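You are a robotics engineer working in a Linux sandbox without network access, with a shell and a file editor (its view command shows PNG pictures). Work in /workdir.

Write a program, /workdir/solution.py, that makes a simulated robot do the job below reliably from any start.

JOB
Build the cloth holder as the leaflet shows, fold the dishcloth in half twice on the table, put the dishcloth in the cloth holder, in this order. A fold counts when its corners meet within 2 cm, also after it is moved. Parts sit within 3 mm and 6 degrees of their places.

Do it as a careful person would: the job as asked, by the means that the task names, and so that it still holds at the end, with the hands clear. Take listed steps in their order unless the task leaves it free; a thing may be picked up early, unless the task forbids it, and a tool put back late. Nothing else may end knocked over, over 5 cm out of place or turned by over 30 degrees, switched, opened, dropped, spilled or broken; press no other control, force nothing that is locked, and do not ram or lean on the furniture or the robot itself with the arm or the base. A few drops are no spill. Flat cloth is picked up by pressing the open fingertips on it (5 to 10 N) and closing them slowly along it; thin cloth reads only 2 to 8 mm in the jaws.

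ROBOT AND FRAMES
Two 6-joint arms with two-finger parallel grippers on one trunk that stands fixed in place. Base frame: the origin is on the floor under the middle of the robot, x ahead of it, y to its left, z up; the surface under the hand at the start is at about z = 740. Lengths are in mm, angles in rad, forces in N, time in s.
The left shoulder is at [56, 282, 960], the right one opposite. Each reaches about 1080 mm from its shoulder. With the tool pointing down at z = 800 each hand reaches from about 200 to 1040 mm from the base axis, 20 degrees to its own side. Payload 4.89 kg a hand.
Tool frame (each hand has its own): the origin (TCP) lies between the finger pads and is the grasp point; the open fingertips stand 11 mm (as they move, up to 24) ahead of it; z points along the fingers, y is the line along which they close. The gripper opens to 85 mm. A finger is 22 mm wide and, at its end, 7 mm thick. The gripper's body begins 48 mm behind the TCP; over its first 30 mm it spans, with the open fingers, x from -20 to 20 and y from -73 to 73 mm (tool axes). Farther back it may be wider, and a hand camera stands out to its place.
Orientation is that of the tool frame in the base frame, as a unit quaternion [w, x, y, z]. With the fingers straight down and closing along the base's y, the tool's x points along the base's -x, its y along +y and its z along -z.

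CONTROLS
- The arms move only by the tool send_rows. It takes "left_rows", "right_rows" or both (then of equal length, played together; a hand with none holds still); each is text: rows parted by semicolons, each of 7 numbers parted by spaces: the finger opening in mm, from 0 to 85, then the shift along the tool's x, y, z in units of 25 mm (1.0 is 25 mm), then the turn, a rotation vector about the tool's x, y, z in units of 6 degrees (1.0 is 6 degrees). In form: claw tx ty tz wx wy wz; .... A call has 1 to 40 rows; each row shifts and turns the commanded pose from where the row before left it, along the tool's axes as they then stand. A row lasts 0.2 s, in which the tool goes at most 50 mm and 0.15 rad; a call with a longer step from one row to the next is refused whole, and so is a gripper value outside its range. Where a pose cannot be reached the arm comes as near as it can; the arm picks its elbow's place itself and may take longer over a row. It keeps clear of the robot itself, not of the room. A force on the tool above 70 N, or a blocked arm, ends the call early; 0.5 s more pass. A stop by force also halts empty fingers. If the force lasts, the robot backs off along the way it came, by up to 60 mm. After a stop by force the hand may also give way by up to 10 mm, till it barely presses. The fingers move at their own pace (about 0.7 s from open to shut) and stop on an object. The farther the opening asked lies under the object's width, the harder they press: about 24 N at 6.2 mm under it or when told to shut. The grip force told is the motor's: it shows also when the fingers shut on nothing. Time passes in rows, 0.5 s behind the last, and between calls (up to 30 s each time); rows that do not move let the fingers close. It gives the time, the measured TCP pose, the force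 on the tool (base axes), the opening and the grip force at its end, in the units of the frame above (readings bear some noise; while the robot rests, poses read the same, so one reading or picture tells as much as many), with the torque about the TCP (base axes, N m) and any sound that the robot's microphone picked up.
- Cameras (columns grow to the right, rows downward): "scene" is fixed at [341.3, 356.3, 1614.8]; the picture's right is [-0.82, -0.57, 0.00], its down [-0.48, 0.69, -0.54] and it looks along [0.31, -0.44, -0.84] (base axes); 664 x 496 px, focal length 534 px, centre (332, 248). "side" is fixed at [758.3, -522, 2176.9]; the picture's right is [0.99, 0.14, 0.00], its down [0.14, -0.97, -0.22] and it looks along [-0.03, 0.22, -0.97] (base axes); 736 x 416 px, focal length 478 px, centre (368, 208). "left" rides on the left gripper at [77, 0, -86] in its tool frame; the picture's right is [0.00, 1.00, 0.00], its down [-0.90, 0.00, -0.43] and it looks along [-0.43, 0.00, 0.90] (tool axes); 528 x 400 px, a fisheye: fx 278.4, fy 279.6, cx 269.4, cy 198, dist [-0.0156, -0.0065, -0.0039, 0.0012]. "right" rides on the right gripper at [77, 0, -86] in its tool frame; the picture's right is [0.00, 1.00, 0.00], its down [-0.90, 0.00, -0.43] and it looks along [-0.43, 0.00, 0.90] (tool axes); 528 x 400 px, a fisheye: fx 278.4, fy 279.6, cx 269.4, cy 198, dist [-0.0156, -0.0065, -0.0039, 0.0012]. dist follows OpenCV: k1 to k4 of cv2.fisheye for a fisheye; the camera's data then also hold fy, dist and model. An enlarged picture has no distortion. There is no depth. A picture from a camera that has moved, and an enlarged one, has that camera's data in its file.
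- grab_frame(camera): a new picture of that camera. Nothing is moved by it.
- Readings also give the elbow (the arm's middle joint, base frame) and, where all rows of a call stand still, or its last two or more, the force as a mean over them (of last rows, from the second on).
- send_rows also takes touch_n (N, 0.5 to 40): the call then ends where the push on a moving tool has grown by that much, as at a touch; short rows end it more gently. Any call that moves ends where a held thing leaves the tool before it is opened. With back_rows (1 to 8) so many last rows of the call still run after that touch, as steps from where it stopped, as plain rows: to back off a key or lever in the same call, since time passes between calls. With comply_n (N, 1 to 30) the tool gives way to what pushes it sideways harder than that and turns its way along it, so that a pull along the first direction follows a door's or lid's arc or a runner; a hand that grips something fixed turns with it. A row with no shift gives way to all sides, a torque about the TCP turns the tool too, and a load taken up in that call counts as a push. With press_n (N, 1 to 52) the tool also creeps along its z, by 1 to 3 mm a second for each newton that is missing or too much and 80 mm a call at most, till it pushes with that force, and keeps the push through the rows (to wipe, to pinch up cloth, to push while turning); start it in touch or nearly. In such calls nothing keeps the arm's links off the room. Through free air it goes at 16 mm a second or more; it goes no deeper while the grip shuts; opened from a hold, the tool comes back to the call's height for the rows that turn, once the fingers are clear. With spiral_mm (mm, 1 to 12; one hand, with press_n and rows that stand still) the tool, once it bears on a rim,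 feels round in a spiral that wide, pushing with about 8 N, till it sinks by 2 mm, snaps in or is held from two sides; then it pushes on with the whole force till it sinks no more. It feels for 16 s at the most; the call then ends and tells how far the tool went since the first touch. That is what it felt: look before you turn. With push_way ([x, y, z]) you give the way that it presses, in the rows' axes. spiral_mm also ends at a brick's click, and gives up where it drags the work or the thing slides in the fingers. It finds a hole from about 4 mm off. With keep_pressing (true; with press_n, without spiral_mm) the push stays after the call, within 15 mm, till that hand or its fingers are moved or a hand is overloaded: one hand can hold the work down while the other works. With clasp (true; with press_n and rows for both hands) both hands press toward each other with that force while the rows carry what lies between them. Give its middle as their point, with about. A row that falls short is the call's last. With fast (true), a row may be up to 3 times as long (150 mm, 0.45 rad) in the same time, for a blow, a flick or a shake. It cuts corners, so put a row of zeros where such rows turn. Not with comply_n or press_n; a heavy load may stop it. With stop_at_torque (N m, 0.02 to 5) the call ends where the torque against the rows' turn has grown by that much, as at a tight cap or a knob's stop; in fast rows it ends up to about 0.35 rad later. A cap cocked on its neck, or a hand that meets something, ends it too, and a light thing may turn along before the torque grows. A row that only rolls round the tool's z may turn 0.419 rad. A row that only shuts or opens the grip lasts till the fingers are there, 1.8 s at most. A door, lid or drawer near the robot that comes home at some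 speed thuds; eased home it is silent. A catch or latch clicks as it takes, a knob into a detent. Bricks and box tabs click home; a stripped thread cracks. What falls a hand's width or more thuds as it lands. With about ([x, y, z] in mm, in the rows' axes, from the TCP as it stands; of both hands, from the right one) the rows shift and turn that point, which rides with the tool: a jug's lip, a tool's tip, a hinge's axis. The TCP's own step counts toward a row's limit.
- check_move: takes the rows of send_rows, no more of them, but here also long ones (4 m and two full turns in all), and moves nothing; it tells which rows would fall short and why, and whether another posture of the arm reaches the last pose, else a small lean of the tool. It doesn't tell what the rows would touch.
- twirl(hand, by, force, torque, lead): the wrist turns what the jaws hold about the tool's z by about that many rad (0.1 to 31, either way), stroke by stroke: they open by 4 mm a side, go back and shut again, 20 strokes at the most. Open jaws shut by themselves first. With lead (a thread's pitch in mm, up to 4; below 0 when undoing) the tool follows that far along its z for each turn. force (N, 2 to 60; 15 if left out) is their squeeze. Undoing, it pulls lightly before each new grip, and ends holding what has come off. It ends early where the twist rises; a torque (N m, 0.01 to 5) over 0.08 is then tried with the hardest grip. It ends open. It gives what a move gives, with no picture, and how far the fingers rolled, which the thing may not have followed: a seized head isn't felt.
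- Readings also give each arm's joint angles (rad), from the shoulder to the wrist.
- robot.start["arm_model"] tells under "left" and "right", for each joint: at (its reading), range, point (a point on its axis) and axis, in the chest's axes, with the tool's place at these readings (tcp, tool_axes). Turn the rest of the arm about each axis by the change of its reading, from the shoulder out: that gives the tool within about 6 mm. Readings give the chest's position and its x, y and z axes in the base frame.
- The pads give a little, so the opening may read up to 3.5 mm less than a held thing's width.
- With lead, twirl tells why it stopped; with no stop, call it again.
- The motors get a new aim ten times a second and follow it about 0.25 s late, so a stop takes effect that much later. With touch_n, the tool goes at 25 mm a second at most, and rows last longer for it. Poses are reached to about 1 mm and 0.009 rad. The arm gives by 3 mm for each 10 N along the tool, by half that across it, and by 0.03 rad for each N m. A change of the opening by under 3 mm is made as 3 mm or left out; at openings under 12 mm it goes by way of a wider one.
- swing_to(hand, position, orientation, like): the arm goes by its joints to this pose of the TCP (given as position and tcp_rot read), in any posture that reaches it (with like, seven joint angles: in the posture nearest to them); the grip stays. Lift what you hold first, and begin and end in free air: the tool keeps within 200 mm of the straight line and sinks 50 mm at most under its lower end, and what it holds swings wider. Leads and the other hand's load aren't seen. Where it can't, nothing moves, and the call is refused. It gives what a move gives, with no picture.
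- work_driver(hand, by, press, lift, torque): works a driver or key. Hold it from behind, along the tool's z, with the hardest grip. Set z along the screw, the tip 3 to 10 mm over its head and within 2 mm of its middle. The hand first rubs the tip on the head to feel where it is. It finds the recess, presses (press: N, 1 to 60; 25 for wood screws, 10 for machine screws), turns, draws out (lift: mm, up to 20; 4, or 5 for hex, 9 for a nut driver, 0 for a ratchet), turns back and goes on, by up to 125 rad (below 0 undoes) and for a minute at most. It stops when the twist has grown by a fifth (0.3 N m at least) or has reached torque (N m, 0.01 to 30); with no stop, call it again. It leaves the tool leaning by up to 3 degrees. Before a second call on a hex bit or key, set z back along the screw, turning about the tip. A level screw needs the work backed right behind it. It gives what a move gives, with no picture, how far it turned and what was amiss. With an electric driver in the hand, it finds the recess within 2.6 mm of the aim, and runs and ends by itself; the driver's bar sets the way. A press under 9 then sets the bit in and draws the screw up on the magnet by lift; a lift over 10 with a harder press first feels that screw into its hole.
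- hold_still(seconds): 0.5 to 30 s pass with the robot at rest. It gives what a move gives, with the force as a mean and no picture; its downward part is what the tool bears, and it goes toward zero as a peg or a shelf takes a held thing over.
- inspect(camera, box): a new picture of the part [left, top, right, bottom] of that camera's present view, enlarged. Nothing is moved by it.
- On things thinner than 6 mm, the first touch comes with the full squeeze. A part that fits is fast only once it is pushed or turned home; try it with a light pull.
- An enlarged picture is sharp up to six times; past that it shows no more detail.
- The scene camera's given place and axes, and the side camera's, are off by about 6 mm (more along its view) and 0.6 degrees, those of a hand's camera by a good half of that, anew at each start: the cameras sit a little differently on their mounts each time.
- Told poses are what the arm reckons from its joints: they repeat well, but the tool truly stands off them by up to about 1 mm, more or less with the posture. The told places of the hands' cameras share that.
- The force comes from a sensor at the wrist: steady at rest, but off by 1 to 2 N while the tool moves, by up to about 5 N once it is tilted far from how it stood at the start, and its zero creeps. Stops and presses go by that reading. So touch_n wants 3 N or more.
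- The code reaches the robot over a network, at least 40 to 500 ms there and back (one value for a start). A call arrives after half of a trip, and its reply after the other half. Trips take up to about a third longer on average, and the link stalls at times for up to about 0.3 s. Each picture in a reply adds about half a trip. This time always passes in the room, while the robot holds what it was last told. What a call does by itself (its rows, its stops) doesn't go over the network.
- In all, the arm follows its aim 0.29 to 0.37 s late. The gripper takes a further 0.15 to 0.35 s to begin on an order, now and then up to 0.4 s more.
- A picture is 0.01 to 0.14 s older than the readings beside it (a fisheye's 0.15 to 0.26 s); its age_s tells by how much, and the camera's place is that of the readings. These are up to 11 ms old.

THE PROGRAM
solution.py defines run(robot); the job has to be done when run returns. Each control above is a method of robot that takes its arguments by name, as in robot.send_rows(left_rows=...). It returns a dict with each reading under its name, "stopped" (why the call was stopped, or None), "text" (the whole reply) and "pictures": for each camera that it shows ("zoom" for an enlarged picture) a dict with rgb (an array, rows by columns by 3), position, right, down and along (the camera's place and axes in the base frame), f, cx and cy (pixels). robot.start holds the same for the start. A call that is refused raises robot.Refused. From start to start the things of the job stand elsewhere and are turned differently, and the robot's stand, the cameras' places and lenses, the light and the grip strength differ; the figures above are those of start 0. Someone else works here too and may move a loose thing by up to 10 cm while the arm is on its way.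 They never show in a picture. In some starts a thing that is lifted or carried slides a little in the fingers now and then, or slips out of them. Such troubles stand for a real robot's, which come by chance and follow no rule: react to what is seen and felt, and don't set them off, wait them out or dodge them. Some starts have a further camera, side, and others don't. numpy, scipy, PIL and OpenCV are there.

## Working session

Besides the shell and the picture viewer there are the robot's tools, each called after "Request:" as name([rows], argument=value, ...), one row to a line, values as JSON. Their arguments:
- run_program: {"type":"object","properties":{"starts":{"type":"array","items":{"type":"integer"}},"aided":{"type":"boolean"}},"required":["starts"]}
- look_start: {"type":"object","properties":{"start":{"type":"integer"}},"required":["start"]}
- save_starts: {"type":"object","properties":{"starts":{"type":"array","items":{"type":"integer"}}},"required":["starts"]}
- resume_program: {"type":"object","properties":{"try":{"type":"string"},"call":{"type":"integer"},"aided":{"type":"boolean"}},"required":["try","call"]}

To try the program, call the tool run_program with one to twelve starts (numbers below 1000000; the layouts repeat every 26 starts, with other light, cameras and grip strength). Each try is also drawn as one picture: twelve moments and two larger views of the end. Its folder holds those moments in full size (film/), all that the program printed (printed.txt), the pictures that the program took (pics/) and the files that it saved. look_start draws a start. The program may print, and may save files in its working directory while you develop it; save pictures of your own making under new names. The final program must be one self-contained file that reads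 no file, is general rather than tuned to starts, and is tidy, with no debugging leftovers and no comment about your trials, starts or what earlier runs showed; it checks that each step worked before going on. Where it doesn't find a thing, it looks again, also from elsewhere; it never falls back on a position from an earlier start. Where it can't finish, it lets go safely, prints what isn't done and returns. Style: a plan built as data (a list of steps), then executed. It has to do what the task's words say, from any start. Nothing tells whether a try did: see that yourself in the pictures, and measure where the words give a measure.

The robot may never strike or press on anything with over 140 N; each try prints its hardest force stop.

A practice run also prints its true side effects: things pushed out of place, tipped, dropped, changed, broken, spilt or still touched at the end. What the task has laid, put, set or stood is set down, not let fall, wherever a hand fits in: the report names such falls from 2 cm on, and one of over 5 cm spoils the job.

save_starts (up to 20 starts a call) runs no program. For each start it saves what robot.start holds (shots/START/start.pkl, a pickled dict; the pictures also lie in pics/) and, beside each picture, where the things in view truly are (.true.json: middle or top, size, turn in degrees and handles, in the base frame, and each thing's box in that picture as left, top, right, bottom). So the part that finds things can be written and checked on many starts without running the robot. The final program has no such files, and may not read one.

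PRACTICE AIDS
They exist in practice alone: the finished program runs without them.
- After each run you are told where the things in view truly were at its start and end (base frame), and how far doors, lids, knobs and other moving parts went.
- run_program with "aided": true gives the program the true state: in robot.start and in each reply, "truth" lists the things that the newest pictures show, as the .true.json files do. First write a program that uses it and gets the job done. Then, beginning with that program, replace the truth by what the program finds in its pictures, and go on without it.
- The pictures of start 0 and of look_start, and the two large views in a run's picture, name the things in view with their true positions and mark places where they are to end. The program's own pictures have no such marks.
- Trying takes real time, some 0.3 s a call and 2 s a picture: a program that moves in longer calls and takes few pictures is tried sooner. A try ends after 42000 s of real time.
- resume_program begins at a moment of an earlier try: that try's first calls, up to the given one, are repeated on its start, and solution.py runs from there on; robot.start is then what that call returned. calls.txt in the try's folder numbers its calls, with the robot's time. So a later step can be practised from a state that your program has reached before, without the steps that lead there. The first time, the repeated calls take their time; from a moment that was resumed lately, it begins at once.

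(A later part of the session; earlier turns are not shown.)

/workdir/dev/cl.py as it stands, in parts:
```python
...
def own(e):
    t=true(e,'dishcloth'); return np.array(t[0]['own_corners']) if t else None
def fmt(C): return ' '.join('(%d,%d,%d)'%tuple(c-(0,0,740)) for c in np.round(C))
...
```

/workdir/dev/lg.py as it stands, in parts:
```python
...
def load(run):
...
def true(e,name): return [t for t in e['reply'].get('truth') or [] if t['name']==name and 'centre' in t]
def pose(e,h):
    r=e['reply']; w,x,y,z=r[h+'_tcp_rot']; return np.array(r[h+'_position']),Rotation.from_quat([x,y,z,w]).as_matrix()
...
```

```bash
cd /workdir; cat dev/src/d_build.py; cat dev/mk.sh dev/hook.py dev/tap.py dev/res.py dev/cl.py dev/nobuild.py dev/nocloth.py dev/fast.py dev/ed.py
```

```text
# ---------------------------------------------------------------- the posts

POST_GRIP = 44.0            # height of the TCP over the foot of a post that it holds


def holds_part(arms, hand):
    return arms.claw[hand] == 0 and abs(arms.width(hand) - BAR) < 2.5


def check_post(bench, hand, foot):
    """Hovers over a place and returns the post that stands there, if one does."""
    bench.arms.travel(hand, foot + (12, 0, 125), pointing_down(), foot[2] + 125, claw=40)
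    view = bench.arms.snap(hand, foot + 40 * UP, 45)
    posts = find_standing_posts([view], foot, 12)
    if not posts:
        return None
    level = FLOOR if base_gap(bench, foot) < 0 else BOARD if posts[0].position[2] > TABLE + 4 else TABLE
    post = post_part(at_height(posts[0].position, level))
    fit([post], [view], (2.5, 1.5, 1.2))
    return post if post.support > 0.45 else None


def carrying_height(bench, start, end):
    """How high the TCP has to be to carry a post between two places; low unless another post is in the way."""
    way = np.linspace(start, end, 100)
    others = [post.position for post in bench.posts] + [bench.socket(corner) for corner in bench.filled]
    return TABLE + 95 if all(flat_distance(way.T, other).min() > 38 for other in others) else TRAVEL


def sight_socket(bench, hand, corner, height):
    """Carries a post to just behind a socket and corrects the base's pose from there."""
    arms = bench.arms
    for _ in range(2):
        arms.travel(hand, at_height(bench.socket(corner) + (12, 0, 0), TABLE + 95), pointing_down(), height, step=35)
        base = Part(base_edges, bench.base.position, bench.base.axes, (3, 3, 0, 0, 0, 0.002))
        fit([base], [arms.snap(hand, bench.socket(corner) - (10, 0, 0), 70)], (4, 2, 1.2))
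        if base.support > 0.4:
            bench.base = base
            return
        locate_base(bench)
        height = TRAVEL
    raise Trouble('the socket was not seen')


def seat_post(bench, hand, seat, axes):
    """Sets a held post down with the TCP at the seat, feeling round for the socket if it meets the rim."""
    arms = bench.arms
    arms.move(hand, seat + (SOCKET_DEPTH + 8) * UP, axes, step=15)
    arms.lower(hand, seat - 4 * UP, axes)
    for radius in (4, 8):
        if arms.position(hand)[2] > seat[2] + 9:
            arms.grip([hand], [0] * 3, press_n=10, spiral_mm=radius, push_way=list(-axes[2]))
    if arms.position(hand)[2] > seat[2] + 9 or not holds_part(arms, hand):
        raise Trouble('the post did not go into its socket')
    arms.grip([hand], [40])


def lay_post_on_cloth(bench, hand, middle, yaw, spot):
    """Takes a fallen post by its sides or, where the fingers find no room there, by its ends."""
    arms = bench.arms
    for along, aside in ((0, 0), (16, 0), (-16, 0), (0, 8), (0, -8)):
        twist, wide, narrow = (np.pi / 2, POST_LENGTH + 10, POST_LENGTH - 7) if aside else (0, BAR + 10, 0)
        over = at_height(middle + turn(yaw * UP) @ (along, aside, 0), TABLE + 65)
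        hand_yaw = wrap(yaw + twist, np.pi)
        arms.travel(hand, over, pointing_down(hand_yaw), claw=wide)
        arms.lower(hand, at_height(over, TABLE + 5))
        arms.move(hand, arms.position(hand) + 2 * UP)
        arms.grip([hand], [wide - 6, narrow])
        if arms.width(hand) > narrow + 4:
            break
        arms.grip([hand], [wide])
    else:
        raise Trouble('the fallen post was not gripped')
    arms.grip([hand], [0])
    crosswise = pointing_down(np.copysign(np.pi / 2 - twist, hand_yaw))
    arms.travel(hand, at_height(spot, TABLE + 50), crosswise, carrying_height(bench, middle, spot) - 35, step=35)
    arms.lower(hand, at_height(spot, TABLE + 10))
    arms.grip([hand], [wide + 5])


def stand_up(bench, spot):
    """Takes the post that lies on the cloth with slanting fingers and sets it upright in the relay socket."""
    arms = bench.arms
    seen = find_post_on_cloth(arms.look('right', spot, 70, 200), spot)
    if seen is None:
        raise Trouble('the post does not lie on the dishcloth')
    foot, yaw = seen
    slanting, upright = pointing_down(yaw, -np.pi / 4, yaw), pointing_down(np.pi / 2, np.pi / 4, np.pi / 2)
    grasp, _ = by_tips(foot + 26.5 * heading(yaw), slanting, BAR)
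    arms.travel('right', grasp + 20 * UP, slanting, claw=26)
    arms.lower('right', grasp - 12 * UP)
    arms.move('right', arms.position('right') + 2 * UP)
    arms.grip(['right'], [18, 0])
    if not holds_part(arms, 'right'):
        raise Trouble('the lying post was not gripped')
    seat = bench.socket(RELAY) + upright @ slanting.T @ (arms.position('right') - foot)
    arms.follow({'right': arms.way_over('right', at_height(spot, TABLE + 90), upright, TABLE + 70)})
    arms.move('right', at_height(seat, TABLE + 100), step=35)
    seat_post(bench, 'right', seat, upright)
    arms.move('right', arms.position('right') - 45 * upright[:, 2], step=15)
    return post_part(bench.socket(RELAY))


def spare_post(bench):
    """A loose standing post; one that has fallen over is stood up first."""
    sockets = [bench.socket(corner) for corner in bench.filled]

    def fallen(view, place, half):
        return [(middle, yaw) for middle, yaw in find_lying_posts([view], place, half)
                if middle[0] > bench.edge and not view.in_line(middle, [socket + 34 * UP for socket in sockets])]

    def finder(view, place):
        standing = [post for post in find_standing_posts([view], place, 170)
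                    if all(flat_distance(post.position, socket) > 15 for socket in sockets)]
        if standing:
            return standing
        for guess, _ in fallen(view, place, 210):
            hand, spot = bench.taker(guess), bench.cloth.middle - (70, 30, 0)
            for middle, yaw in fallen(bench.arms.look(hand, guess, 85, 220), guess, 70):
                lay_post_on_cloth(bench, hand, middle, yaw, spot)
                return [stand_up(bench, spot)]
        return None

    if not bench.posts:
        places = [bench.base.position, bench.board, *bench.lost] if bench.lost else [bench.board]
        bench.posts = bench.search(finder, places, 380, 'loose post')
    return min(bench.posts, key=lambda post: flat_distance(post.position, bench.socket(RELAY)))


def move_post(bench, hand, post, corner):
    arms, expected = bench.arms, post.position
    post = check_post(bench, hand, expected)
    if post is None:
        bench.lost.insert(0, expected)
        raise Trouble('the post is no longer where it was seen')
    grasp = post.at(0, 0, POST_GRIP)
    arms.move(hand, grasp + 52 * UP, pointing_down())
    if arms.lower(hand, grasp, step=5):
        raise Trouble('something is in the way at the post')
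    arms.grip([hand], [20, 0])
    if not holds_part(arms, hand):
        raise Trouble('the post was not gripped')
    hold = (arms.position(hand) - post.position) * (1, 0, 1)
    sight_socket(bench, hand, corner, carrying_height(bench, post.position, bench.socket(corner)))
    seat_post(bench, hand, bench.socket(corner) + hold, pointing_down())


def fit_post(bench, corner):
    """Brings a post into a socket, by way of the relay socket if no hand reaches both."""
    slide_base(bench, bench.home, 30)
    post = spare_post(bench)
    bench.posts.remove(post)
    hand = bench.taker(post.position)
    if not bench.reaches(hand, bench.socket(corner)):
        move_post(bench, hand, post, RELAY)
        hand, post = 'left', post_part(bench.socket(RELAY))
    if flat_distance(post.position, bench.socket(corner)) > 6:
        move_post(bench, hand, post, corner)
    post = check_post(bench, hand, bench.socket(corner))
    if post is None or flat_distance(post.position, bench.socket(corner)) > 6:
        bench.lost.insert(0, bench.socket(corner))
        raise Trouble('no post stands in the socket')
    bench.filled.add(corner)


# ---------------------------------------------------------------- the rails

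RAIL_GRIP = 13.0            # height of the TCP over the top of a rail that it holds
RAIL_OFFSET = 20.0          # from a rail's middle to the grip that puts one eye under the camera


def aligned(rail, yaw):
    """The rail, told from the end that makes its x point most nearly along a bearing."""
    return rail_part(rail.position, rail.axes * (1 if np.cos(rail.yaw - yaw) > 0 else (-1, -1, 1)))


def settled(rail, views):
    """A rail fitted to the views; with more than one view, either end may also rest on the holder."""
    eye, guesses = views[0].eye, []
    for heights in ((20, 20), (20, 75), (75, 20), (75, 75))[:1 if len(views) == 1 else 4]:
        ends = [eye + (rail.at(x) - eye) * (eye[2] - TABLE - height) / (eye[2] - rail.position[2])
                for x, height in zip((-SOCKET, SOCKET), heights)]
        pitch = -np.arcsin(unit(ends[1] - ends[0])[2])
        guesses.append(rail_part(np.mean(ends, axis=0), turn(bearing(ends[1] - ends[0]) * UP) @ turn((0, pitch, 0))))
    return best_fit(guesses, views)


def loose_rails(bench, views, place):
    mounted = [rail_seat(bench, side).position for side in bench.railed]
    rails = [settled(rail, views) for rail in find_rails(views[:1], at_height(place, TABLE + 20), 260)
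             if not views[0].in_line(rail.position, mounted)]
    return [rail for rail in rails if rail.support > 0.3]


def spare_rail(bench):
    if not bench.rails:
        bench.rails = bench.search(lambda view, place: loose_rails(bench, [view], place),
                                   [bench.board, *bench.lost], 500, 'loose rail')
    return max(bench.rails, key=lambda rail: rail.position[1])


def rail_seat(bench, side):
    """The pose of the rail on a side of the holder: left (0, 1), right (0, -1) or back (1, 0)."""
    top = bench.base.at(SOCKET * side[0], SOCKET * side[1], POST_THICK + BAR * (1 + side[0]))
    return rail_part(top, turn((bench.base.yaw - side[0] * np.pi / 2) * UP))


def free_grip(view, rail):
    """Where along a rail the fingers find room on both sides."""
    top = Map([view], rail.position, 130, 1)
    along, across, _ = np.moveaxis((top.points - rail.position) @ rail.axes, -1, 0)
    blocked = (top.rail | top.cloth * (top.cloth[abs(across) < 30].mean() < 0.5)) & (abs(abs(across) - 20) < 7)
    return min(np.arange(-70, 71, 10), key=lambda x: blocked[abs(along - x) < 17].sum() + abs(x + RAIL_OFFSET))


def pick_rail(bench, hand, rail, yaw):
    """Grips a rail with the hand turned as nearly to a yaw as it lies; returns its pose in the tool's frame."""
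    arms = bench.arms
    bench.rails.remove(rail)
    expected, rail = rail.position, aligned(rail, yaw)
    views = [arms.look(hand, expected, 140, 320, rail.yaw)]
    if base_gap(bench, expected) < 110:
        views.append(arms.look(hand, expected, 140, 320, rail.yaw - np.copysign(np.pi / 2, rail.yaw), 0.3))
    rail = min(loose_rails(bench, views, expected), key=lambda rail: flat_distance(rail.position, expected),
               default=None)
    if rail is None or flat_distance(rail.position, expected) > 25:
        bench.lost.insert(0, expected)
        raise Trouble('the rail is no longer where it was seen')
    rail = aligned(rail, yaw)
    along, axes = free_grip(views[0], rail), pointing_down(rail.yaw)
    arms.travel(hand, rail.at(along) + 50 * UP, axes, claw=32)
    rail.play = np.array([3, 3, 1, 0, 0.003, 0.02])
    fit([rail], [arms.snap(hand, rail.at(along - 50), 70)], (3, 2))
    if rail.support < 0.3:
        raise Trouble('the rail was moved')
    grasp = at_height(rail.at(along), max(rail.at(along)[2], TABLE + BAR) + RAIL_GRIP)
    if arms.lower(hand, grasp, pointing_down(rail.yaw), step=5):
        if arms.position(hand)[2] > grasp[2] + 7:
            raise Trouble('something is in the way at the rail')
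        arms.move(hand, arms.position(hand) + 2 * UP, claw=17)
        arms.lower(hand, grasp)
    arms.grip([hand], [17, 0])
    if not holds_part(arms, hand):
        raise Trouble('the rail was not gripped')
    position, axes = arms.pose(hand)
    return rail_part((rail.position - position) @ axes, axes.T @ rail.axes)


def sight_held_rail(arms, hand, held):
    """Measures anew how a rail lies in the hand."""
    position, axes = arms.pose(hand)
    pitch = np.arcsin(held.axes[2, 0])
    rail = Part(rail_edges, position + axes @ (held.position * (1, 0, 1)),
                axes @ pointing_down() @ turn((0, pitch, 0)), (20, 1, 3, 0, 0.03, 0.005))
    fit([rail], [arms.snap(hand, position + axes @ (62, 0, RAIL_GRIP), 55)], (7, 3, 1.5, 1))
    return rail_part((rail.position - position) @ axes, axes.T @ rail.axes) if rail.support > 0.5 else None


def lay_rail_on_cloth(bench, hand, held):
    """Puts a held rail down where both hands reach it."""
    arms = bench.arms
    yaw = np.pi / 2 * np.round(bearing(-arms.pose(hand)[1][:, 0]) / (np.pi / 2))
    middle = bench.cloth.middle + ((-20, 70, 0) if abs(np.sin(yaw)) < 0.5 else (-70, 20, 0))
    axes = pointing_down(yaw)
    spot = at_height(middle - axes @ held.position, CLOTH_TOP + BAR + RAIL_GRIP)
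    height = TRAVEL if base_gap(bench, arms.position(hand)) < 60 else TABLE + 75
    arms.travel(hand, spot + 22 * UP, axes, height, step=35)
    arms.lower(hand, spot - 3 * UP)
    arms.grip([hand], [32])
    bench.rails.append(rail_part(at_height(middle, CLOTH_TOP + BAR), turn(yaw * UP)))


def seat_rail(bench, side, held):
    """Lowers the rail in the left hand over its two posts; tells whether it went home."""
    arms = bench.arms
    for missed in (False, True):
        if missed:
            locate_base(bench)
        seat, height = rail_seat(bench, side), TABLE + 125
        arms.travel('left', at_height(seat.at(-RAIL_OFFSET), height), pointing_down(seat.yaw), height, step=35)
        held = sight_held_rail(arms, 'left', held)
        if held is None:
            return False
        axes = seat.axes @ held.axes.T
        home = seat.position - axes @ held.position
        over = home + (FLOOR + POST_LENGTH + BAR + 6 - seat.position[2]) * UP
        arms.move('left', over, axes, step=10)
        touched = arms.lower('left', home - 4 * UP, axes)
        if arms.position('left')[2] > home[2] + 2:
            arms.grip(['left'], [0] * 3, press_n=12, spiral_mm=3)
        if touched and arms.position('left')[2] < home[2] + 2.5 and holds_part(arms, 'left'):
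            return True
        arms.move('left', at_height(arms.position('left'), over[2]), step=5)
    return False


def rail_sits(bench, side):
    view = locate_base(bench)
    seat = rail_seat(bench, side)
    rail = Part(rail_edges, seat.position, seat.axes, (20, 20, 8, 0, 0, 0.2))
    fit([rail], [view])
    return rail.support > 0.42 and all(np.linalg.norm(rail.at(x) - seat.at(x)) < 8 for x in (-SOCKET, SOCKET))


def fit_rail(bench, side):
    """Brings a rail onto a side of the holder, by way of the cloth if the left hand cannot take it well."""
    for _ in range(4):
        if rail_sits(bench, side):
            bench.railed.add(side)
            return
        rail = spare_rail(bench)
        hand = bench.taker(rail.position)
        held = pick_rail(bench, hand, rail, -0.6 if hand == 'left' else 0.2)
        if hand == 'left' and abs(held.position[0] + RAIL_OFFSET) < 12 and seat_rail(bench, side, held):
            bench.arms.grip([hand], [32])
        else:
            lay_rail_on_cloth(bench, hand, held)
    raise Trouble('the rail does not go onto its posts')
#!/bin/sh
cd /workdir
if [ "$1" = final ]; then cat dev/src/*.py > solution.py; else cat dev/src/*.py dev/tap.py dev/hook.py "$@" > solution.py; fi
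python3 -m pyflakes solution.py 2>/dev/null; python3 -c "compile(open('solution.py').read(),'s','exec')"; wc -l solution.py

_run=run; _carry=carry_out; _fit=fit; _T=None
def carry_out(bench,name,*a):
    _T.tag=name
    r=bench.arms.robot; bench.arms.robot=None; fv=bench.arms.first_view
    try: _T.note('state',_pk.dumps(_plain(bench)))
    finally: bench.arms.robot=r
    return _carry(bench,name,*a)
def _plain(b):
    a=b.arms
    return dict(edge=b.edge,board=b.board,base=b.base and (b.base.position,b.base.yaw),home=b.home and (b.home.position,b.home.yaw),cloth=b.cloth and b.cloth.outline,mount=a.mount,white=a.white,claw=a.claw,filled=b.filled,railed=b.railed,camera=a.camera,shoulder=a.shoulder,
        extra={k:v for k,v in vars(b).items() if k in('corners','stack','folds')})
def fit(parts,views,*a,**k):
    before=[p.position.copy() for p in parts]
    _fit(parts,views,*a,**k)
    import sys
    for p,b in zip(parts,before): _T.note('fit',dict(by=sys._getframe(1).f_code.co_name,kind=p.edges.__name__,pos=p.position,axes=p.axes,sup=p.support,moved=p.position-b))
def run(robot):
    global _T
    _T=Tap(robot); _run(_T); _T.tag='end'; _T.hold_still(seconds=0.5); print('wall',round(_tm.time()-_T._t))
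_find_cloth=find_cloth
def find_cloth(views,middle,half):
    s=_find_cloth(views,middle,half)
    _T.note('cloth',dict(corners=s and s.corners,middle=middle,mount=views[0].mount.copy(),folds=None))
    return s


# ---- dev-only logging
import pickle as _pk, time as _tm
np.set_printoptions(precision=1, suppress=True, linewidth=200)
class Tap:
    def __init__(s, robot):
        s._r=robot; s.start=robot.start; s.Refused=robot.Refused; s._f=open('log.pkl','wb'); s.n=0; s.truth=robot.start.get('truth'); s.tag=''; s._t=_tm.time()
        s._put('start',{},robot.start)
    def _put(s,name,k,o):
        d={a:b for a,b in o.items() if a!='pictures'}
        d['pictures']={c:{a:b for a,b in p.items() if a!='rgb'} for c,p in (o.get('pictures') or {}).items()}
        _pk.dump(dict(n=s.n,name=name,args=k,reply=d,tag=s.tag,wall=_tm.time()-s._t),s._f); s._f.flush()
    def note(s,tag,data):
        _pk.dump(dict(n=s.n,name='note',tag=tag,data=data),s._f); s._f.flush()
    def true(s,name): return [t for t in (s.truth or []) if t['name']==name and 'centre' in t]
    def __getattr__(s,name):
        f=getattr(s._r,name)
        def g(**k):
            o=f(**k); s.n+=1; s._put(name,k,o)
            if o.get('truth'): s.truth=o['truth']
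            return o
        return g
import sys,subprocess; sys.path.insert(0,'/workdir/dev')
from lg import *
L=load(sys.argv[1]); step=sys.argv[2]
for i,e in enumerate(L):
    if e['name']=='note' and e['tag']=='state' and next(x for x in L[i:] if x['name']!='note')['tag'].startswith(step): break
else: raise SystemExit('no step')
s=L[0]['reply']; s={k:v for k,v in s.items() if k not in('truth','text')}
open('/workdir/dev/shim.py','w').write(f'''
_S=_pk.loads({e['data']!r}); _START=_pk.loads({pickle.dumps(s)!r})
PLAN[:]=PLAN[[p[0].startswith({step!r}) for p in PLAN].index(True):]
_Bench=Bench
def Bench(robot):
    for p in _START['pictures'].values(): p['rgb']=np.zeros((400,528,3))
    robot.start=_START; b=_Bench(robot); a=b.arms; a.reading=robot.hold_still(seconds=0.5)
    b.edge,b.board,b.filled,b.railed=_S['edge'],_S['board'],_S['filled'],_S['railed']
    b.base=base_part(*_S['base']); b.cloth=Sheet(_S['cloth']); a.mount,a.white,a.claw=_S['mount'],_S['white'],_S['claw']
    b.home=base_goal(b)
    vars(b).update(_S['extra'])
    if _S.get('home'): b.home=base_part(*_S['home'])
    return b
''')
subprocess.run(['/workdir/dev/mk.sh','dev/shim.py',*sys.argv[3:]])
print('resume',os.path.basename(e['run']),'call',e['n'])
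from lg import *
def own(e):
    t=true(e,'dishcloth'); return np.array(t[0]['own_corners']) if t else None
def fmt(C): return ' '.join('(%d,%d,%d)'%tuple(c-(0,0,740)) for c in np.round(C))
if __name__=='__main__':
  for run in sys.argv[1:]:
    L=load(run); print('==',run); last=None; C=None
    for e in L:
        if e['name']=='note':
            if e['tag']=='cloth' and e['data']['corners'] is not None and on: print('     seen',fmt(e['data']['corners']))
            continue
        on=e['tag'].startswith(('fold','lay','end')); r=e['reply']; C=own(e)
        if not on: last=C; continue
        hs=[h for h in('left','right') if h+'_rows' in e['args']]
        if C is not None and (last is None or np.abs(C-last).max()>1.5) or (r.get('stopped') and 'as much' not in r['stopped']):
            print(e['n'],' '.join('%s(%d,%d,%d)w%.1f'%(h[0],*(np.array(r[h+'_position'])-(0,0,740)),r[h+'_width']) for h in hs),'|',fmt(C) if C is not None else '',r.get('stopped') if 'as much' not in (r.get('stopped') or 'as much') else '')
            last=C

PLAN[:]=[s for s in PLAN if s[1] not in (fit_post,fit_rail)]

PLAN[:]=[s for s in PLAN if s[1] not in (first_fold,second_fold,stow_cloth)]

PLAN[:]=[s for s in PLAN if s[1] not in (fit_post,fit_rail,stow_cloth) and s[2:]!=('left',)]
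def sub(f,a,b,n=1):
    f=f if '/' in f else __import__('glob').glob('/workdir/dev/src/'+f+'*')[0]
    s=open(f).read(); assert s.count(a)>=1,(f,a); assert n==0 or s.count(a)==1,('many',f,a); open(f,'w').write(s.replace(a,b))
```

```bash
cd /workdir/dev; cat lg.py; for s in 53 56; do python3 cl.py 029_start$s | tail -32; done
```

```text
import pickle,glob,cv2,numpy as np,sys,os
from scipy.spatial.transform import Rotation
np.set_printoptions(precision=1, suppress=True, linewidth=220)
def load(run):
    if not os.path.isdir(run): run=sorted(glob.glob(f'/workdir/runs/*{run}'))[-1]
    out=[]
    with open(run+'/log.pkl','rb') as f:
        while True:
            try: e=pickle.load(f)
            except EOFError: break
            e['run']=run; out.append(e)
    F=sorted((f for f in glob.glob(run+'/pics/*.png') if not os.path.basename(f).startswith('000_')),key=lambda f:int(os.path.basename(f).split('_')[0]))
    P=[e for e in out if e['name'] in('inspect','grab_frame')]
    for e,f in zip(P[::-1],F[::-1]): e['file']=f
    return out
def pic(e,cam=None):
    P=e['reply']['pictures']; cam=cam or next(iter(P))
    return dict(P[cam],rgb=cv2.imread(e.get('file') or f"{e['run']}/pics/000_{cam}.png")[...,::-1].copy())
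def pics(L,tag=None,cam=None): return [e for e in L if e['name'] in('inspect','grab_frame') and (tag is None or e['tag']==tag) and (cam is None or e['args']['camera']==cam)]
def true(e,name): return [t for t in e['reply'].get('truth') or [] if t['name']==name and 'centre' in t]
def pose(e,h):
    r=e['reply']; w,x,y,z=r[h+'_tcp_rot']; return np.array(r[h+'_position']),Rotation.from_quat([x,y,z,w]).as_matrix()
def extra(r): return {k:v for k,v in r.items() if not k.startswith(('left_','right_','chest','left joints','right joints','stopped in','stops so far')) and k not in('text','truth','pictures','time_s','arm_model') and v is not None}
def events(L,lo=0,hi=1e9,allc=False):
    last={}
    for e in L:
        if e['name']=='note': continue
        r=e['reply']; ch=[]
        for t in r.get('truth') or []:
            if 'centre' not in t: continue
            k=(t['name'],tuple(t['centre']),t.get('yaw'),t.get('tilt'))
            if k not in last and e['n']>0: ch.append(f"{t['name'].split()[-1]}{[int(v) for v in t['centre']]} y{t.get('yaw')} t{t.get('tilt')}")
            last[k]=1
        if lo<=e['n']<=hi and (ch or allc or r.get('stopped')):
            hs=[h for h in('left','right') if h+'_rows' in e['args']]
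            s=' '.join(f"{h[0]}{np.array(r[h+'_position'])} w{r[h+'_width']} F{np.array(r[h+'_wrist_force'])}" for h in hs if h+'_position' in r)
            x=extra(r) if e['name']=='send_rows' else ''
            print(e['n'],e['tag'][:18],e['name'][:4],r.get('time_s'),s,'|',*ch,str(x)[:260] if x else '')
if __name__=='__main__':
    a=sys.argv; events(load(a[1]),int(a[2]) if len(a)>2 else 0,int(a[3]) if len(a)>3 else 1e9,len(a)>4)
== 029_start53
     seen (551,129,5) (548,-173,5) (856,-181,5) (856,125,5)
253 r(542,-30,19)w70.9 | (500,120,3) (499,-183,5) (803,-188,3) (804,112,3) 
     seen (498,118,5) (499,-185,5) (807,-187,5) (806,116,5)
259 l(788,91,27)w8.3 r(787,-163,27)w7.6 | (519,120,3) (518,-182,5) (792,-187,3) (791,110,6) 
260 l(534,85,37)w4.3 r(552,-163,38)w6.5 | (519,120,3) (518,-182,5) (571,-187,20) (547,104,23) 
261 l(534,85,37)w30.2 r(552,-163,38)w30.2 | (519,120,3) (518,-182,5) (576,-173,26) (523,103,35) 
262 l(482,86,104)w30.2 r(500,-164,104)w30.2 | (519,120,3) (518,-182,4) (524,-190,18) (513,105,12) 
     seen (512,105,14) (525,-190,14) (675,-192,14) (669,116,14)
     seen (511,105,14) (524,-190,14) (675,-192,14) (669,117,14)
270 r(584,91,29)w7.6 | (538,121,17) (517,-164,4) (523,-171,18) (522,111,29) 
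271 r(588,-132,46)w6.8 | (530,-112,44) (517,-163,4) (522,-171,14) (528,-163,38) 
272 r(588,-132,46)w34.9 | (531,-159,37) (517,-163,4) (522,-171,14) (526,-168,27) 
273 r(591,-183,112)w34.9 | (531,-164,24) (517,-163,3) (521,-171,10) (524,-170,16) 
     seen (524,-15,25) (530,-166,25) (677,-151,25) (665,-17,25)
     seen (524,-15,25) (530,-166,25) (677,-152,25) (665,-18,25)
283 r(546,-26,30)w71.3 | (474,-99,21) (466,-97,-11) (466,-106,1) (469,-105,8) 
285 r(586,-22,235)w70.9 | (473,-99,18) (466,-97,-12) (466,-106,0) (469,-105,7) 
     seen (475,50,25) (472,-100,25) (623,-93,25) (614,41,25)
292 l(492,-46,27)w70.6 | (474,-100,19) (471,-97,-18) (468,-105,-4) (471,-105,5) 
293 l(491,-46,29)w13.0 | (488,-100,50) (480,-85,-7) (473,-91,-3) (470,-96,11) 
294 l(713,277,218)w12.2 | (714,223,239) (716,239,171) (698,234,186) (698,227,200) 
295 l(591,270,47)w12.2 | (591,217,68) (604,233,17) (576,227,17) (575,219,31) 
296 l(605,271,61)w50.4 | (579,222,55) (604,232,17) (573,225,21) (573,220,37) 
297 l(555,268,92)w50.4 | (568,220,38) (604,232,17) (566,214,17) (569,212,24) 
     seen (571,355,37) (563,215,37) (721,226,37) (715,359,37)
== 029_start56
     seen (456,133,5) (446,-172,5) (755,-184,5) (756,124,5)
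232 r(449,-35,19)w70.3 | (409,117,3) (407,-186,5) (711,-189,3) (710,111,3) 
     seen (406,119,5) (405,-187,5) (714,-191,5) (713,114,5)
238 l(694,89,27)w6.7 r(695,-166,27)w5.9 | (424,116,3) (427,-187,5) (699,-188,2) (696,109,7) 
239 l(443,87,39)w5.5 r(458,-167,40)w4.4 | (425,116,3) (427,-187,5) (474,-188,22) (455,105,24) 
240 l(443,86,39)w29.6 r(459,-167,40)w30.3 | (425,116,3) (427,-187,5) (444,-182,49) (433,102,37) 
241 l(391,86,104)w29.6 r(406,-166,103)w30.3 | (425,116,3) (427,-187,4) (425,-190,12) (420,106,13) 
     seen (420,108,14) (425,-190,14) (581,-195,14) (577,114,14)
     seen (420,107,14) (424,-191,14) (582,-196,14) (577,114,14)
249 r(491,91,29)w11.1 | (440,126,17) (424,-166,4) (422,-169,12) (435,115,31) 
250 r(491,-133,46)w11.1 | (440,-91,49) (424,-166,4) (422,-169,10) (441,-158,34) 
251 r(491,-133,45)w35.1 | (431,-105,54) (424,-166,4) (422,-169,10) (432,-164,21) 
252 r(492,-185,112)w35.1 | (430,-158,22) (424,-166,3) (422,-169,9) (428,-164,14) 
     seen (431,-14,25) (426,-161,25) (576,-153,25) (574,-18,25)
     seen (432,-14,25) (427,-161,25) (577,-153,25) (574,-19,25)
262 r(452,-27,30)w70.3 | (386,-100,22) (381,-108,1) (379,-111,7) (385,-106,13) 
     seen (382,45,25) (381,-102,25) (532,-89,25) (523,45,25)
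271 l(387,-48,20)w18.9 | (378,-96,27) (372,-105,7) (371,-109,16) (378,-104,20) 
272 l(601,275,235)w9.2 | (604,227,250) (576,237,206) (575,229,209) (590,222,228) 
273 l(599,273,220)w9.2 | (602,225,236) (573,235,192) (573,227,196) (587,220,214) 
274 l(478,266,46)w9.2 | (479,219,61) (467,215,24) (467,207,34) (468,213,41) 
275 l(491,268,60)w50.0 | (470,220,57) (468,214,26) (466,207,36) (467,214,44) 
276 l(442,265,92)w50.0 | (458,221,34) (467,212,17) (464,206,23) (463,212,28) 
     seen (468,357,37) (456,218,37) (616,228,37) (612,362,37)
```

```bash
cd /workdir/dev; python3 - <<'EOF'
from lg import *
from cl import *
import pickle
for s in (52,53,55,56,57,58,59,60):
    L=load(f'029_start{s}')
    st=[pickle.loads(e['data']) for e in L if e['name']=='note' and e['tag']=='state'][-1]
    print('==',s,'edge',st['edge'], [ (t['name'],t.get('top'),t.get('size')) for t in L[0]['reply']['truth'] if 'table' in t['name'] or 'counter' in t['name']])
    on=False;k=0
    for e in L:
        if e['name']=='note' or not e['tag'].startswith('lay'): continue
        if 'left_rows' in e['args']:
            p,A=pose(e,'left')
            if A[2,2]>-0.95:
                print(e['n'],p-(st['edge'],0,740),'lean',round(np.degrees(np.arccos(-A[2,2]))),'w',e['reply']['left_width'],fmt(own(e)-(st['edge'],0,0)), e['reply']['left_wrist_force'], e['reply']['text'][-200:] if 'short' in e['reply']['text'] else '')
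EOF
```

```text
== 52 edge 542.8214144606875 [('table', [945.0, -140.0, 740.0], [2100.0, 780.0])]
340 [ -33.3 -157.2   39.3] lean 45 w 70.4 (-21,-211,17) (-25,-210,-9) (-24,-216,-1) (-23,-217,6) [0.0, -0.6, 1.5] 
341 [  -5.4 -155.4   27.3] lean 45 w 70.4 (-21,-211,17) (-24,-209,-11) (-24,-216,-2) (-23,-217,5) [-1.0, -0.9, 0.0] 
342 [  -4.6 -155.6   29.3] lean 45 w 13.6 (-7,-209,50) (-14,-194,-1) (-21,-205,7) (-22,-210,13) [0.4, -1.3, 3.6] 
343 [214.  170.3 217.8] lean 45 w 13.3 (214,116,237) (208,130,187) (202,119,196) (202,114,202) [-0.5, -1.6, -0.5] 
344 [ 94.  165.   46.1] lean 45 w 13.3 (94,111,66) (90,123,17) (85,112,23) (82,109,29) [-0.7, -1.0, 2.2] 
345 [107.8 165.2  59.5] lean 45 w 49.6 (84,112,50) (85,120,21) (82,112,28) (78,113,33) [-0.7, -1.3, -0.1] 
346 [ 58.4 163.   92.1] lean 45 w 49.6 (68,113,34) (80,111,17) (78,104,22) (71,103,27) [-1.1, -0.5, 0.3] 
== 53 edge 497.2221598352985 [('table', [895.0, -40.0, 740.0], [2100.0, 780.0])]
291 [-30.9 -44.1  35.3] lean 45 w 70.6 (-24,-99,18) (-31,-97,-12) (-31,-106,0) (-28,-105,7) [0.9, -4.2, 2.2] 
292 [ -5.2 -46.3  27. ] lean 45 w 70.6 (-23,-100,19) (-26,-97,-18) (-29,-105,-4) (-26,-105,5) [-0.3, -4.5, 2.0] 
293 [ -5.3 -46.8  29.8] lean 45 w 13.0 (-9,-100,50) (-17,-85,-7) (-24,-91,-3) (-27,-96,11) [0.2, -3.7, 8.0] 
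294 [216.5 277.2 218.8] lean 45 w 12.2 (217,223,239) (219,239,171) (201,234,186) (201,227,200) [0.5, -4.2, 1.8] 
295 [ 94.6 270.3  47.7] lean 45 w 12.2 (94,217,68) (107,233,17) (79,227,17) (78,219,31) [0.9, -4.9, 4.5] 
296 [108.7 271.9  61.3] lean 45 w 50.4 (82,222,55) (107,232,17) (76,225,21) (76,220,37) [-0.1, -4.2, 2.1] 
297 [ 58.3 268.8  92.6] lean 45 w 50.4 (71,220,38) (107,232,17) (69,214,17) (72,212,24) [0.0, -4.1, 1.8] 
== 55 edge 391.6571218795889 [('table', [795.0, 10.0, 740.0], [2100.0, 780.0])]
233 [-31.7   5.3  39.5] lean 45 w 70.0 (-21,-49,15) (-22,-53,-9) (-23,-59,-1) (-22,-61,5) [3.2, -0.2, 1.7] 
234 [-7.   5.2 26.2] lean 45 w 70.0 (-21,-49,15) (-22,-53,-9) (-23,-59,-1) (-22,-61,5) [3.1, -0.3, 1.7] 
235 [-6.3  4.8 28. ] lean 45 w 12.9 (-10,-47,48) (-14,-42,0) (-19,-51,8) (-20,-56,16) [3.9, 0.3, 5.8] 
236 [209.9 323.2 218.5] lean 45 w 12.2 (208,273,242) (203,275,190) (198,266,198) (197,262,206) [3.3, -0.1, 1.1] 
237 [206.3 323.9 220.2] lean 45 w 12.2 (205,273,244) (199,276,192) (194,267,200) (194,262,208) [3.3, 0.1, 0.6] 
238 [ 85.5 324.3  48.8] lean 45 w 12.2 (84,275,73) (79,276,22) (74,267,29) (73,263,36) [3.8, 0.4, 2.8] 
239 [ 99.8 324.6  63. ] lean 45 w 50.4 (74,275,58) (71,277,27) (67,271,34) (67,268,39) [3.3, -0.1, 1.5] 
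240 [ 74.1 325.5  79.7] lean 45 w 50.0 (61,278,57) (66,268,17) (63,262,37) (61,262,43) [3.6, -0.1, 1.2] .93]
right_elbow: [61.9, -411.0, 1385.0]
left joints allow a turn about the tool's z of: [1.222, 0.0]
chest position: [-0.1, 0.0, 959.9]
chest axes: [[1.0, 0.0, 0.0], [0.0, 1.0, 0.0], [0.0, 0.0, 1.0]]
241 [ 74.2 325.4  79.7] lean 45 w 50.0 (61,278,57) (66,268,17) (63,262,36) (61,262,43) [3.8, 0.0, 1.1] .93]
right_elbow: [61.9, -411.0, 1385.0]
left joints allow a turn about the tool's z of: [1.222, 0.0]
chest position: [-0.1, 0.0, 959.9]
chest axes: [[1.0, 0.0, 0.0], [0.0, 1.0, 0.0], [0.0, 0.0, 1.0]]
242 [ 74.2 325.4  79.7] lean 45 w 50.0 (61,278,57) (66,268,17) (63,262,36) (61,262,43) [3.7, -0.2, 1.4] .93]
right_elbow: [61.9, -411.0, 1385.0]
left joints allow a turn about the tool's z of: [1.222, 0.0]
chest position: [-0.1, 0.0, 959.9]
chest axes: [[1.0, 0.0, 0.0], [0.0, 1.0, 0.0], [0.0, 0.0, 1.0]]
243 [ 74.2 325.4  79.7] lean 45 w 50.0 (61,278,57) (66,268,17) (63,262,36) (61,262,43) [3.7, -0.2, 1.1] .93]
right_elbow: [61.9, -411.0, 1385.0]
left joints allow a turn about the tool's z of: [1.222, 0.0]
chest position: [-0.1, 0.0, 959.9]
chest axes: [[1.0, 0.0, 0.0], [0.0, 1.0, 0.0], [0.0, 0.0, 1.0]]
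244 [ 74.2 325.4  79.7] lean 45 w 50.0 (61,278,57) (66,268,17) (63,262,36) (61,262,43) [3.7, -0.1, 1.0] .93]
right_elbow: [61.9, -411.0, 1385.0]
left joints allow a turn about the tool's z of: [1.222, 0.0]
chest position: [-0.1, 0.0, 959.9]
chest axes: [[1.0, 0.0, 0.0], [0.0, 1.0, 0.0], [0.0, 0.0, 1.0]]
245 [ 74.2 325.4  79.7] lean 45 w 50.0 (61,278,57) (66,268,17) (63,262,36) (61,262,43) [3.8, -0.3, 1.1] .93]
right_elbow: [61.9, -411.0, 1385.0]
left joints allow a turn about the tool's z of: [1.222, 0.0]
chest position: [-0.1, 0.0, 959.9]
chest axes: [[1.0, 0.0, 0.0], [0.0, 1.0, 0.0], [0.0, 0.0, 1.0]]
246 [ 74.2 325.4  79.7] lean 45 w 50.0 (61,278,57) (66,268,17) (63,262,36) (61,262,43) [3.7, -0.3, 1.3] .93]
right_elbow: [61.9, -411.0, 1385.0]
left joints allow a turn about the tool's z of: [1.222, 0.0]
chest position: [-0.1, 0.0, 959.9]
chest axes: [[1.0, 0.0, 0.0], [0.0, 1.0, 0.0], [0.0, 0.0, 1.0]]
247 [ 74.2 325.4  79.7] lean 45 w 50.0 (61,278,57) (66,268,17) (63,262,36) (61,262,43) [3.9, 0.0, 1.2] .93]
right_elbow: [61.9, -411.0, 1385.0]
left joints allow a turn about the tool's z of: [1.222, 0.0]
chest position: [-0.1, 0.0, 959.9]
chest axes: [[1.0, 0.0, 0.0], [0.0, 1.0, 0.0], [0.0, 0.0, 1.0]]
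248 [ 74.2 325.4  79.7] lean 45 w 50.0 (61,278,57) (66,268,17) (63,262,36) (61,262,43) [3.7, 0.0, 1.3] .93]
right_elbow: [61.9, -411.0, 1385.0]
left joints allow a turn about the tool's z of: [1.222, 0.0]
chest position: [-0.1, 0.0, 959.9]
chest axes: [[1.0, 0.0, 0.0], [0.0, 1.0, 0.0], [0.0, 0.0, 1.0]]
249 [ 74.2 325.4  79.7] lean 45 w 50.0 (61,278,57) (66,268,17) (63,262,36) (61,262,43) [3.7, -0.2, 1.2] .93]
right_elbow: [61.9, -411.0, 1385.0]
left joints allow a turn about the tool's z of: [1.222, 0.0]
chest position: [-0.1, 0.0, 959.9]
chest axes: [[1.0, 0.0, 0.0], [0.0, 1.0, 0.0], [0.0, 0.0, 1.0]]
250 [ 74.2 325.4  79.7] lean 45 w 50.0 (61,278,57) (66,268,17) (63,262,36) (61,262,43) [4.0, -0.4, 1.0] .93]
right_elbow: [61.9, -411.0, 1385.0]
left joints allow a turn about the tool's z of: [1.222, 0.0]
chest position: [-0.1, 0.0, 959.9]
chest axes: [[1.0, 0.0, 0.0], [0.0, 1.0, 0.0], [0.0, 0.0, 1.0]]
251 [ 74.2 325.4  79.7] lean 45 w 50.0 (61,278,57) (66,268,17) (63,262,36) (61,262,43) [3.6, -0.6, 1.2] .93]
right_elbow: [61.9, -411.0, 1385.0]
left joints allow a turn about the tool's z of: [1.222, 0.0]
chest position: [-0.1, 0.0, 959.9]
chest axes: [[1.0, 0.0, 0.0], [0.0, 1.0, 0.0], [0.0, 0.0, 1.0]]
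252 [ 74.2 325.4  79.7] lean 45 w 50.0 (61,278,57) (66,268,17) (63,262,36) (61,262,43) [3.5, -0.2, 1.1] .93]
right_elbow: [61.9, -411.0, 1385.0]
left joints allow a turn about the tool's z of: [1.222, 0.0]
chest position: [-0.1, 0.0, 959.9]
chest axes: [[1.0, 0.0, 0.0], [0.0, 1.0, 0.0], [0.0, 0.0, 1.0]]
253 [ 74.2 325.4  79.7] lean 45 w 50.0 (61,278,57) (66,268,17) (63,262,36) (61,262,43) [3.6, -0.2, 1.0] .93]
right_elbow: [61.9, -411.0, 1385.0]
left joints allow a turn about the tool's z of: [1.222, 0.0]
chest position: [-0.1, 0.0, 959.9]
chest axes: [[1.0, 0.0, 0.0], [0.0, 1.0, 0.0], [0.0, 0.0, 1.0]]
254 [ 74.2 325.4  79.7] lean 45 w 50.0 (61,278,57) (66,268,17) (63,262,36) (61,262,43) [4.0, -0.1, 1.1] .93]
right_elbow: [61.9, -411.0, 1385.0]
left joints allow a turn about the tool's z of: [1.222, 0.0]
chest position: [-0.1, 0.0, 959.9]
chest axes: [[1.0, 0.0, 0.0], [0.0, 1.0, 0.0], [0.0, 0.0, 1.0]]
255 [ 74.2 325.4  79.7] lean 45 w 50.0 (61,278,57) (66,268,17) (63,262,36) (61,262,43) [3.9, -0.3, 1.2] .93]
right_elbow: [61.9, -411.0, 1385.0]
left joints allow a turn about the tool's z of: [1.222, 0.0]
chest position: [-0.1, 0.0, 959.9]
chest axes: [[1.0, 0.0, 0.0], [0.0, 1.0, 0.0], [0.0, 0.0, 1.0]]
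== 56 edge 404.53224610822826 [('table', [795.0, -40.0, 740.0], [2100.0, 780.0])]
269 [-30.4 -49.2  38.6] lean 45 w 69.6 (-20,-99,21) (-25,-108,0) (-27,-111,6) (-21,-106,13) [2.1, 0.9, -0.3] 
270 [ -6.1 -48.6  27.7] lean 45 w 69.6 (-20,-99,21) (-25,-108,0) (-27,-111,6) (-21,-106,13) [2.4, 0.5, -0.4] 
271 [-17.5 -48.6  20.4] lean 43 w 18.9 (-27,-96,27) (-33,-105,7) (-34,-109,16) (-27,-104,20) [-30.6, -0.4, -11.6] 
272 [197.3 275.5 235.6] lean 47 w 9.2 (199,227,250) (171,237,206) (170,229,209) (185,222,228) [2.6, 1.0, -1.3] 
273 [195.3 273.  220.8] lean 45 w 9.2 (197,225,236) (168,235,192) (168,227,196) (182,220,214) [2.6, 0.6, -1.2] 
274 [ 73.6 266.9  46.8] lean 45 w 9.2 (74,219,61) (62,215,24) (62,207,34) (63,213,41) [2.6, 1.1, 0.5] 
275 [ 87.3 268.3  60.6] lean 45 w 50.0 (65,220,57) (63,214,26) (61,207,36) (62,214,44) [2.3, 0.7, -1.4] 
276 [ 37.5 265.4  92.3] lean 45 w 50.0 (53,221,34) (62,212,17) (59,206,23) (58,212,28) [2.8, 0.7, -1.0] 
== 57 edge 445.7564102564103 [('table', [845.0, -90.0, 740.0], [2100.0, 780.0])]
253 [-31.3 -97.2  38. ] lean 45 w 70.5 (-21,-151,19) (-24,-154,-6) (-25,-159,2) (-21,-159,9) [0.1, 1.6, -0.5] 
254 [ -6.  -95.7  27.6] lean 45 w 70.5 (-21,-151,20) (-24,-154,-6) (-25,-159,3) (-21,-159,9) [0.1, 1.5, -0.3] 
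255 [ -5.6 -96.2  29.2] lean 45 w 12.8 (-6,-149,51) (-25,-138,-1) (-26,-148,24) (-19,-158,32) [1.4, 1.0, 2.5] 
256 [218.9 225.1 217.1] lean 45 w 12.5 (221,172,237) (198,185,190) (198,175,207) (211,161,219) [-0.5, 0.6, -1.1] 
257 [ 96.3 219.   46.9] lean 45 w 12.5 (96,165,66) (80,175,17) (79,166,39) (85,156,46) [0.7, 1.7, 0.9] 
258 [110.5 220.2  60.5] lean 45 w 50.5 (85,167,59) (80,174,21) (79,165,32) (82,161,42) [0.1, 1.8, -1.7] 
259 [ 60.4 217.   92.7] lean 45 w 50.5 (74,166,34) (77,163,17) (77,157,22) (79,154,28) [1.4, 1.5, -1.6] 
== 58 edge 446.78426791277263 [('table', [845.0, -90.0, 740.0], [2100.0, 780.0])]
291 [-29.9 -94.4  38.5] lean 45 w 70.0 (-21,-149,19) (-29,-148,-9) (-30,-154,1) (-24,-155,8) [1.2, 2.3, -0.6] 
292 [ -6.2 -93.4  26.7] lean 45 w 70.0 (-21,-149,19) (-27,-147,-13) (-28,-153,-4) (-24,-155,6) [0.5, 2.3, -1.3] 
293 [ -5.3 -94.   28. ] lean 45 w 11.5 (-6,-149,43) (-21,-133,-1) (-24,-143,3) (-19,-153,22) [0.5, 2.7, 3.4] 
294 [199.8 223.6 219.6] lean 45 w 11.5 (198,169,236) (185,185,188) (179,175,195) (185,164,215) [1.1, 1.9, -1.9] 
295 [ 80.2 228.8  46.4] lean 45 w 11.5 (78,175,61) (68,187,17) (64,177,21) (64,170,40) [1.2, 2.2, -0.2] 
296 [ 94.6 227.7  60.1] lean 45 w 50.4 (68,176,49) (67,187,18) (63,178,21) (64,174,34) [0.6, 2.5, -2.1] 
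297 [ 44.  230.1  91.6] lean 45 w 49.9 (59,176,34) (62,176,17) (59,169,22) (61,167,28) [1.5, 2.7, -1.8] 
== 59 edge 546.8847245883021 [('table', [945.0, 10.0, 740.0], [2100.0, 780.0])]
289 [-32.2  11.4  37. ] lean 45 w 70.5 (-24,-42,19) (-27,-49,-8) (-28,-53,1) (-24,-49,8) [0.3, -0.7, 1.3] 
290 [-5.6 11.9 26.7] lean 45 w 70.5 (-24,-42,19) (-26,-48,-11) (-28,-52,0) (-24,-49,7) [0.7, -0.9, 0.9] 
291 [-11.5  11.7  23.1] lean 44 w 16.8 (-20,-41,43) (-31,-35,-11) (-36,-42,0) (-32,-48,23) [-13.8, 1.9, 0.0] 
292 [213.8 330.1 226.1] lean 46 w 12.5 (210,278,251) (193,288,198) (191,277,205) (198,268,228) [-0.1, -0.8, 0.7] 
293 [210.5 329.5 220.5] lean 45 w 12.5 (208,277,245) (190,287,192) (188,277,200) (196,268,222) [0.0, -0.9, 0.9] 
294 [ 89.5 325.4  47.1] lean 45 w 12.5 (86,273,71) (71,280,17) (67,273,25) (74,264,50) [0.4, -0.6, 2.6] 
295 [103.2 326.3  60.5] lean 45 w 49.6 (76,272,63) (71,281,19) (66,275,25) (70,269,48) [-0.5, -1.0, 0.8] 
296 [ 53.4 324.   93. ] lean 45 w 49.6 (60,273,34) (65,267,17) (63,261,22) (63,264,28) [0.8, -0.8, 0.9] 
== 60 edge 446.96630253656735 [('table', [845.0, -90.0, 740.0], [2100.0, 780.0])]
257 [-32.4 -94.5  38. ] lean 45 w 70.3 (-22,-150,19) (-28,-153,-9) (-29,-158,1) (-23,-162,8) [-0.3, 0.3, -0.9] 
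258 [ -6.7 -95.4  26.6] lean 45 w 70.3 (-22,-150,20) (-27,-152,-11) (-29,-158,0) (-22,-162,7) [-0.6, 0.5, -1.2] 
259 [ -6.9 -95.2  27.3] lean 45 w 14.8 (-6,-150,42) (-21,-137,-2) (-26,-147,8) (-20,-158,21) [-0.7, 0.4, 1.1] 
260 [214.4 227.1 219.6] lean 45 w 14.3 (219,173,237) (203,183,190) (199,174,199) (206,163,213) [-0.8, 0.4, -1.8] 
261 [ 90.9 222.2  46.4] lean 45 w 14.3 (94,168,62) (81,176,17) (75,169,26) (81,159,39) [0.0, 0.3, -0.9] 
262 [105.3 223.1  59.9] lean 45 w 50.4 (86,171,56) (79,178,19) (74,170,25) (79,163,35) [-0.4, 0.9, -1.3] 
263 [ 55.2 221.6  91.8] lean 45 w 50.4 (74,169,34) (74,167,17) (71,160,23) (76,156,27) [0.1, 0.6, -1.6] 
```

```bash
cd /workdir/dev; ls ../shots | tr '\n' ' '; python3 - <<'EOF'
import json,glob,numpy as np
for s in range(26):
    T={}
    for f in glob.glob(f'/workdir/shots/{s}/pics/*.true.json'):
        d=json.load(open(f))
        for t in (d if isinstance(d,list) else d.get('things',d)):
            T[(t['name'],tuple(t.get('centre') or t.get('top') or ()))]=t
    tab=[t for t in T.values() if t['name']=='table'][0]['top']
    e=tab[0]-400
    o=[]
    for (n,c),t in sorted(T.items()):
        if n=='table' or not c or 'post' in n or 'rail' in n: continue
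        o.append('%s(%d,%d)'%(n.split()[-1][:9],c[0]-e,c[1]-tab[1])+(str([int(v) for v in t.get('size',[])][:2]) if s<1 else ''))
    print(s,int(e),int(tab[1]),*o)
EOF
```

```text
0 1 10 11 12 13 14 15 16 17 18 19 2 20 21 22 23 24 25 3 4 5 6 7 8 9 0 545 -140 holder(212,220)[188, 220] dishcloth(211,10)[] t-shirt(300,707)[]
1 495 -40 holder(258,297) leaflet(510,-35) dishcloth(211,9) t-shirt(300,707)
2 395 -140 holder(246,307) leaflet(529,96) dishcloth(211,9)
3 395 10 holder(167,309) leaflet(528,18) dishcloth(211,9)
4 395 -40 holder(258,284) leaflet(553,75) dishcloth(211,9) t-shirt(300,706)
5 445 -90 holder(184,306) dishcloth(210,9)
6 445 -90 holder(212,205) dishcloth(211,10)
7 545 10 holder(224,304) dishcloth(210,9)
8 445 -90 holder(194,291) dishcloth(211,9)
9 545 -140 holder(214,301) dishcloth(211,9)
10 545 -90 holder(219,234) dishcloth(211,10)
11 445 -40 holder(255,279) dishcloth(211,9) t-shirt(300,706)
12 495 -140 holder(186,237) dishcloth(211,10)
13 595 -90 holder(240,224) dishcloth(211,10)
14 445 -190 holder(162,288) leaflet(532,-31) dishcloth(210,11)
15 545 -90 holder(235,341) dishcloth(211,9)
16 445 -140 holder(204,323) dishcloth(211,9)
17 595 -140 holder(274,343) dishcloth(211,9)
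18 445 -190 holder(194,293) dishcloth(212,10)
19 595 -90 holder(232,282) dishcloth(210,10)
20 395 10 holder(239,318) leaflet(499,31) dishcloth(211,9) t-shirt(300,706)
21 495 10 holder(201,190) dishcloth(211,10)
22 595 -40 holder(180,341) dishcloth(211,9)
23 445 -40 holder(235,207) leaflet(575,143) dishcloth(211,10)
24 495 -190 holder(281,309) dishcloth(211,9) t-shirt(300,706)
25 545 -140 holder(202,312) dishcloth(211,9)
```

```bash
cd /workdir; ls runs/029_start55*; ls runs | tail -5
```

```text
calls.txt
film
film.png
log.pkl
pics
printed.txt
solution.py
029_start56
029_start57
029_start58
029_start59
029_start60
```

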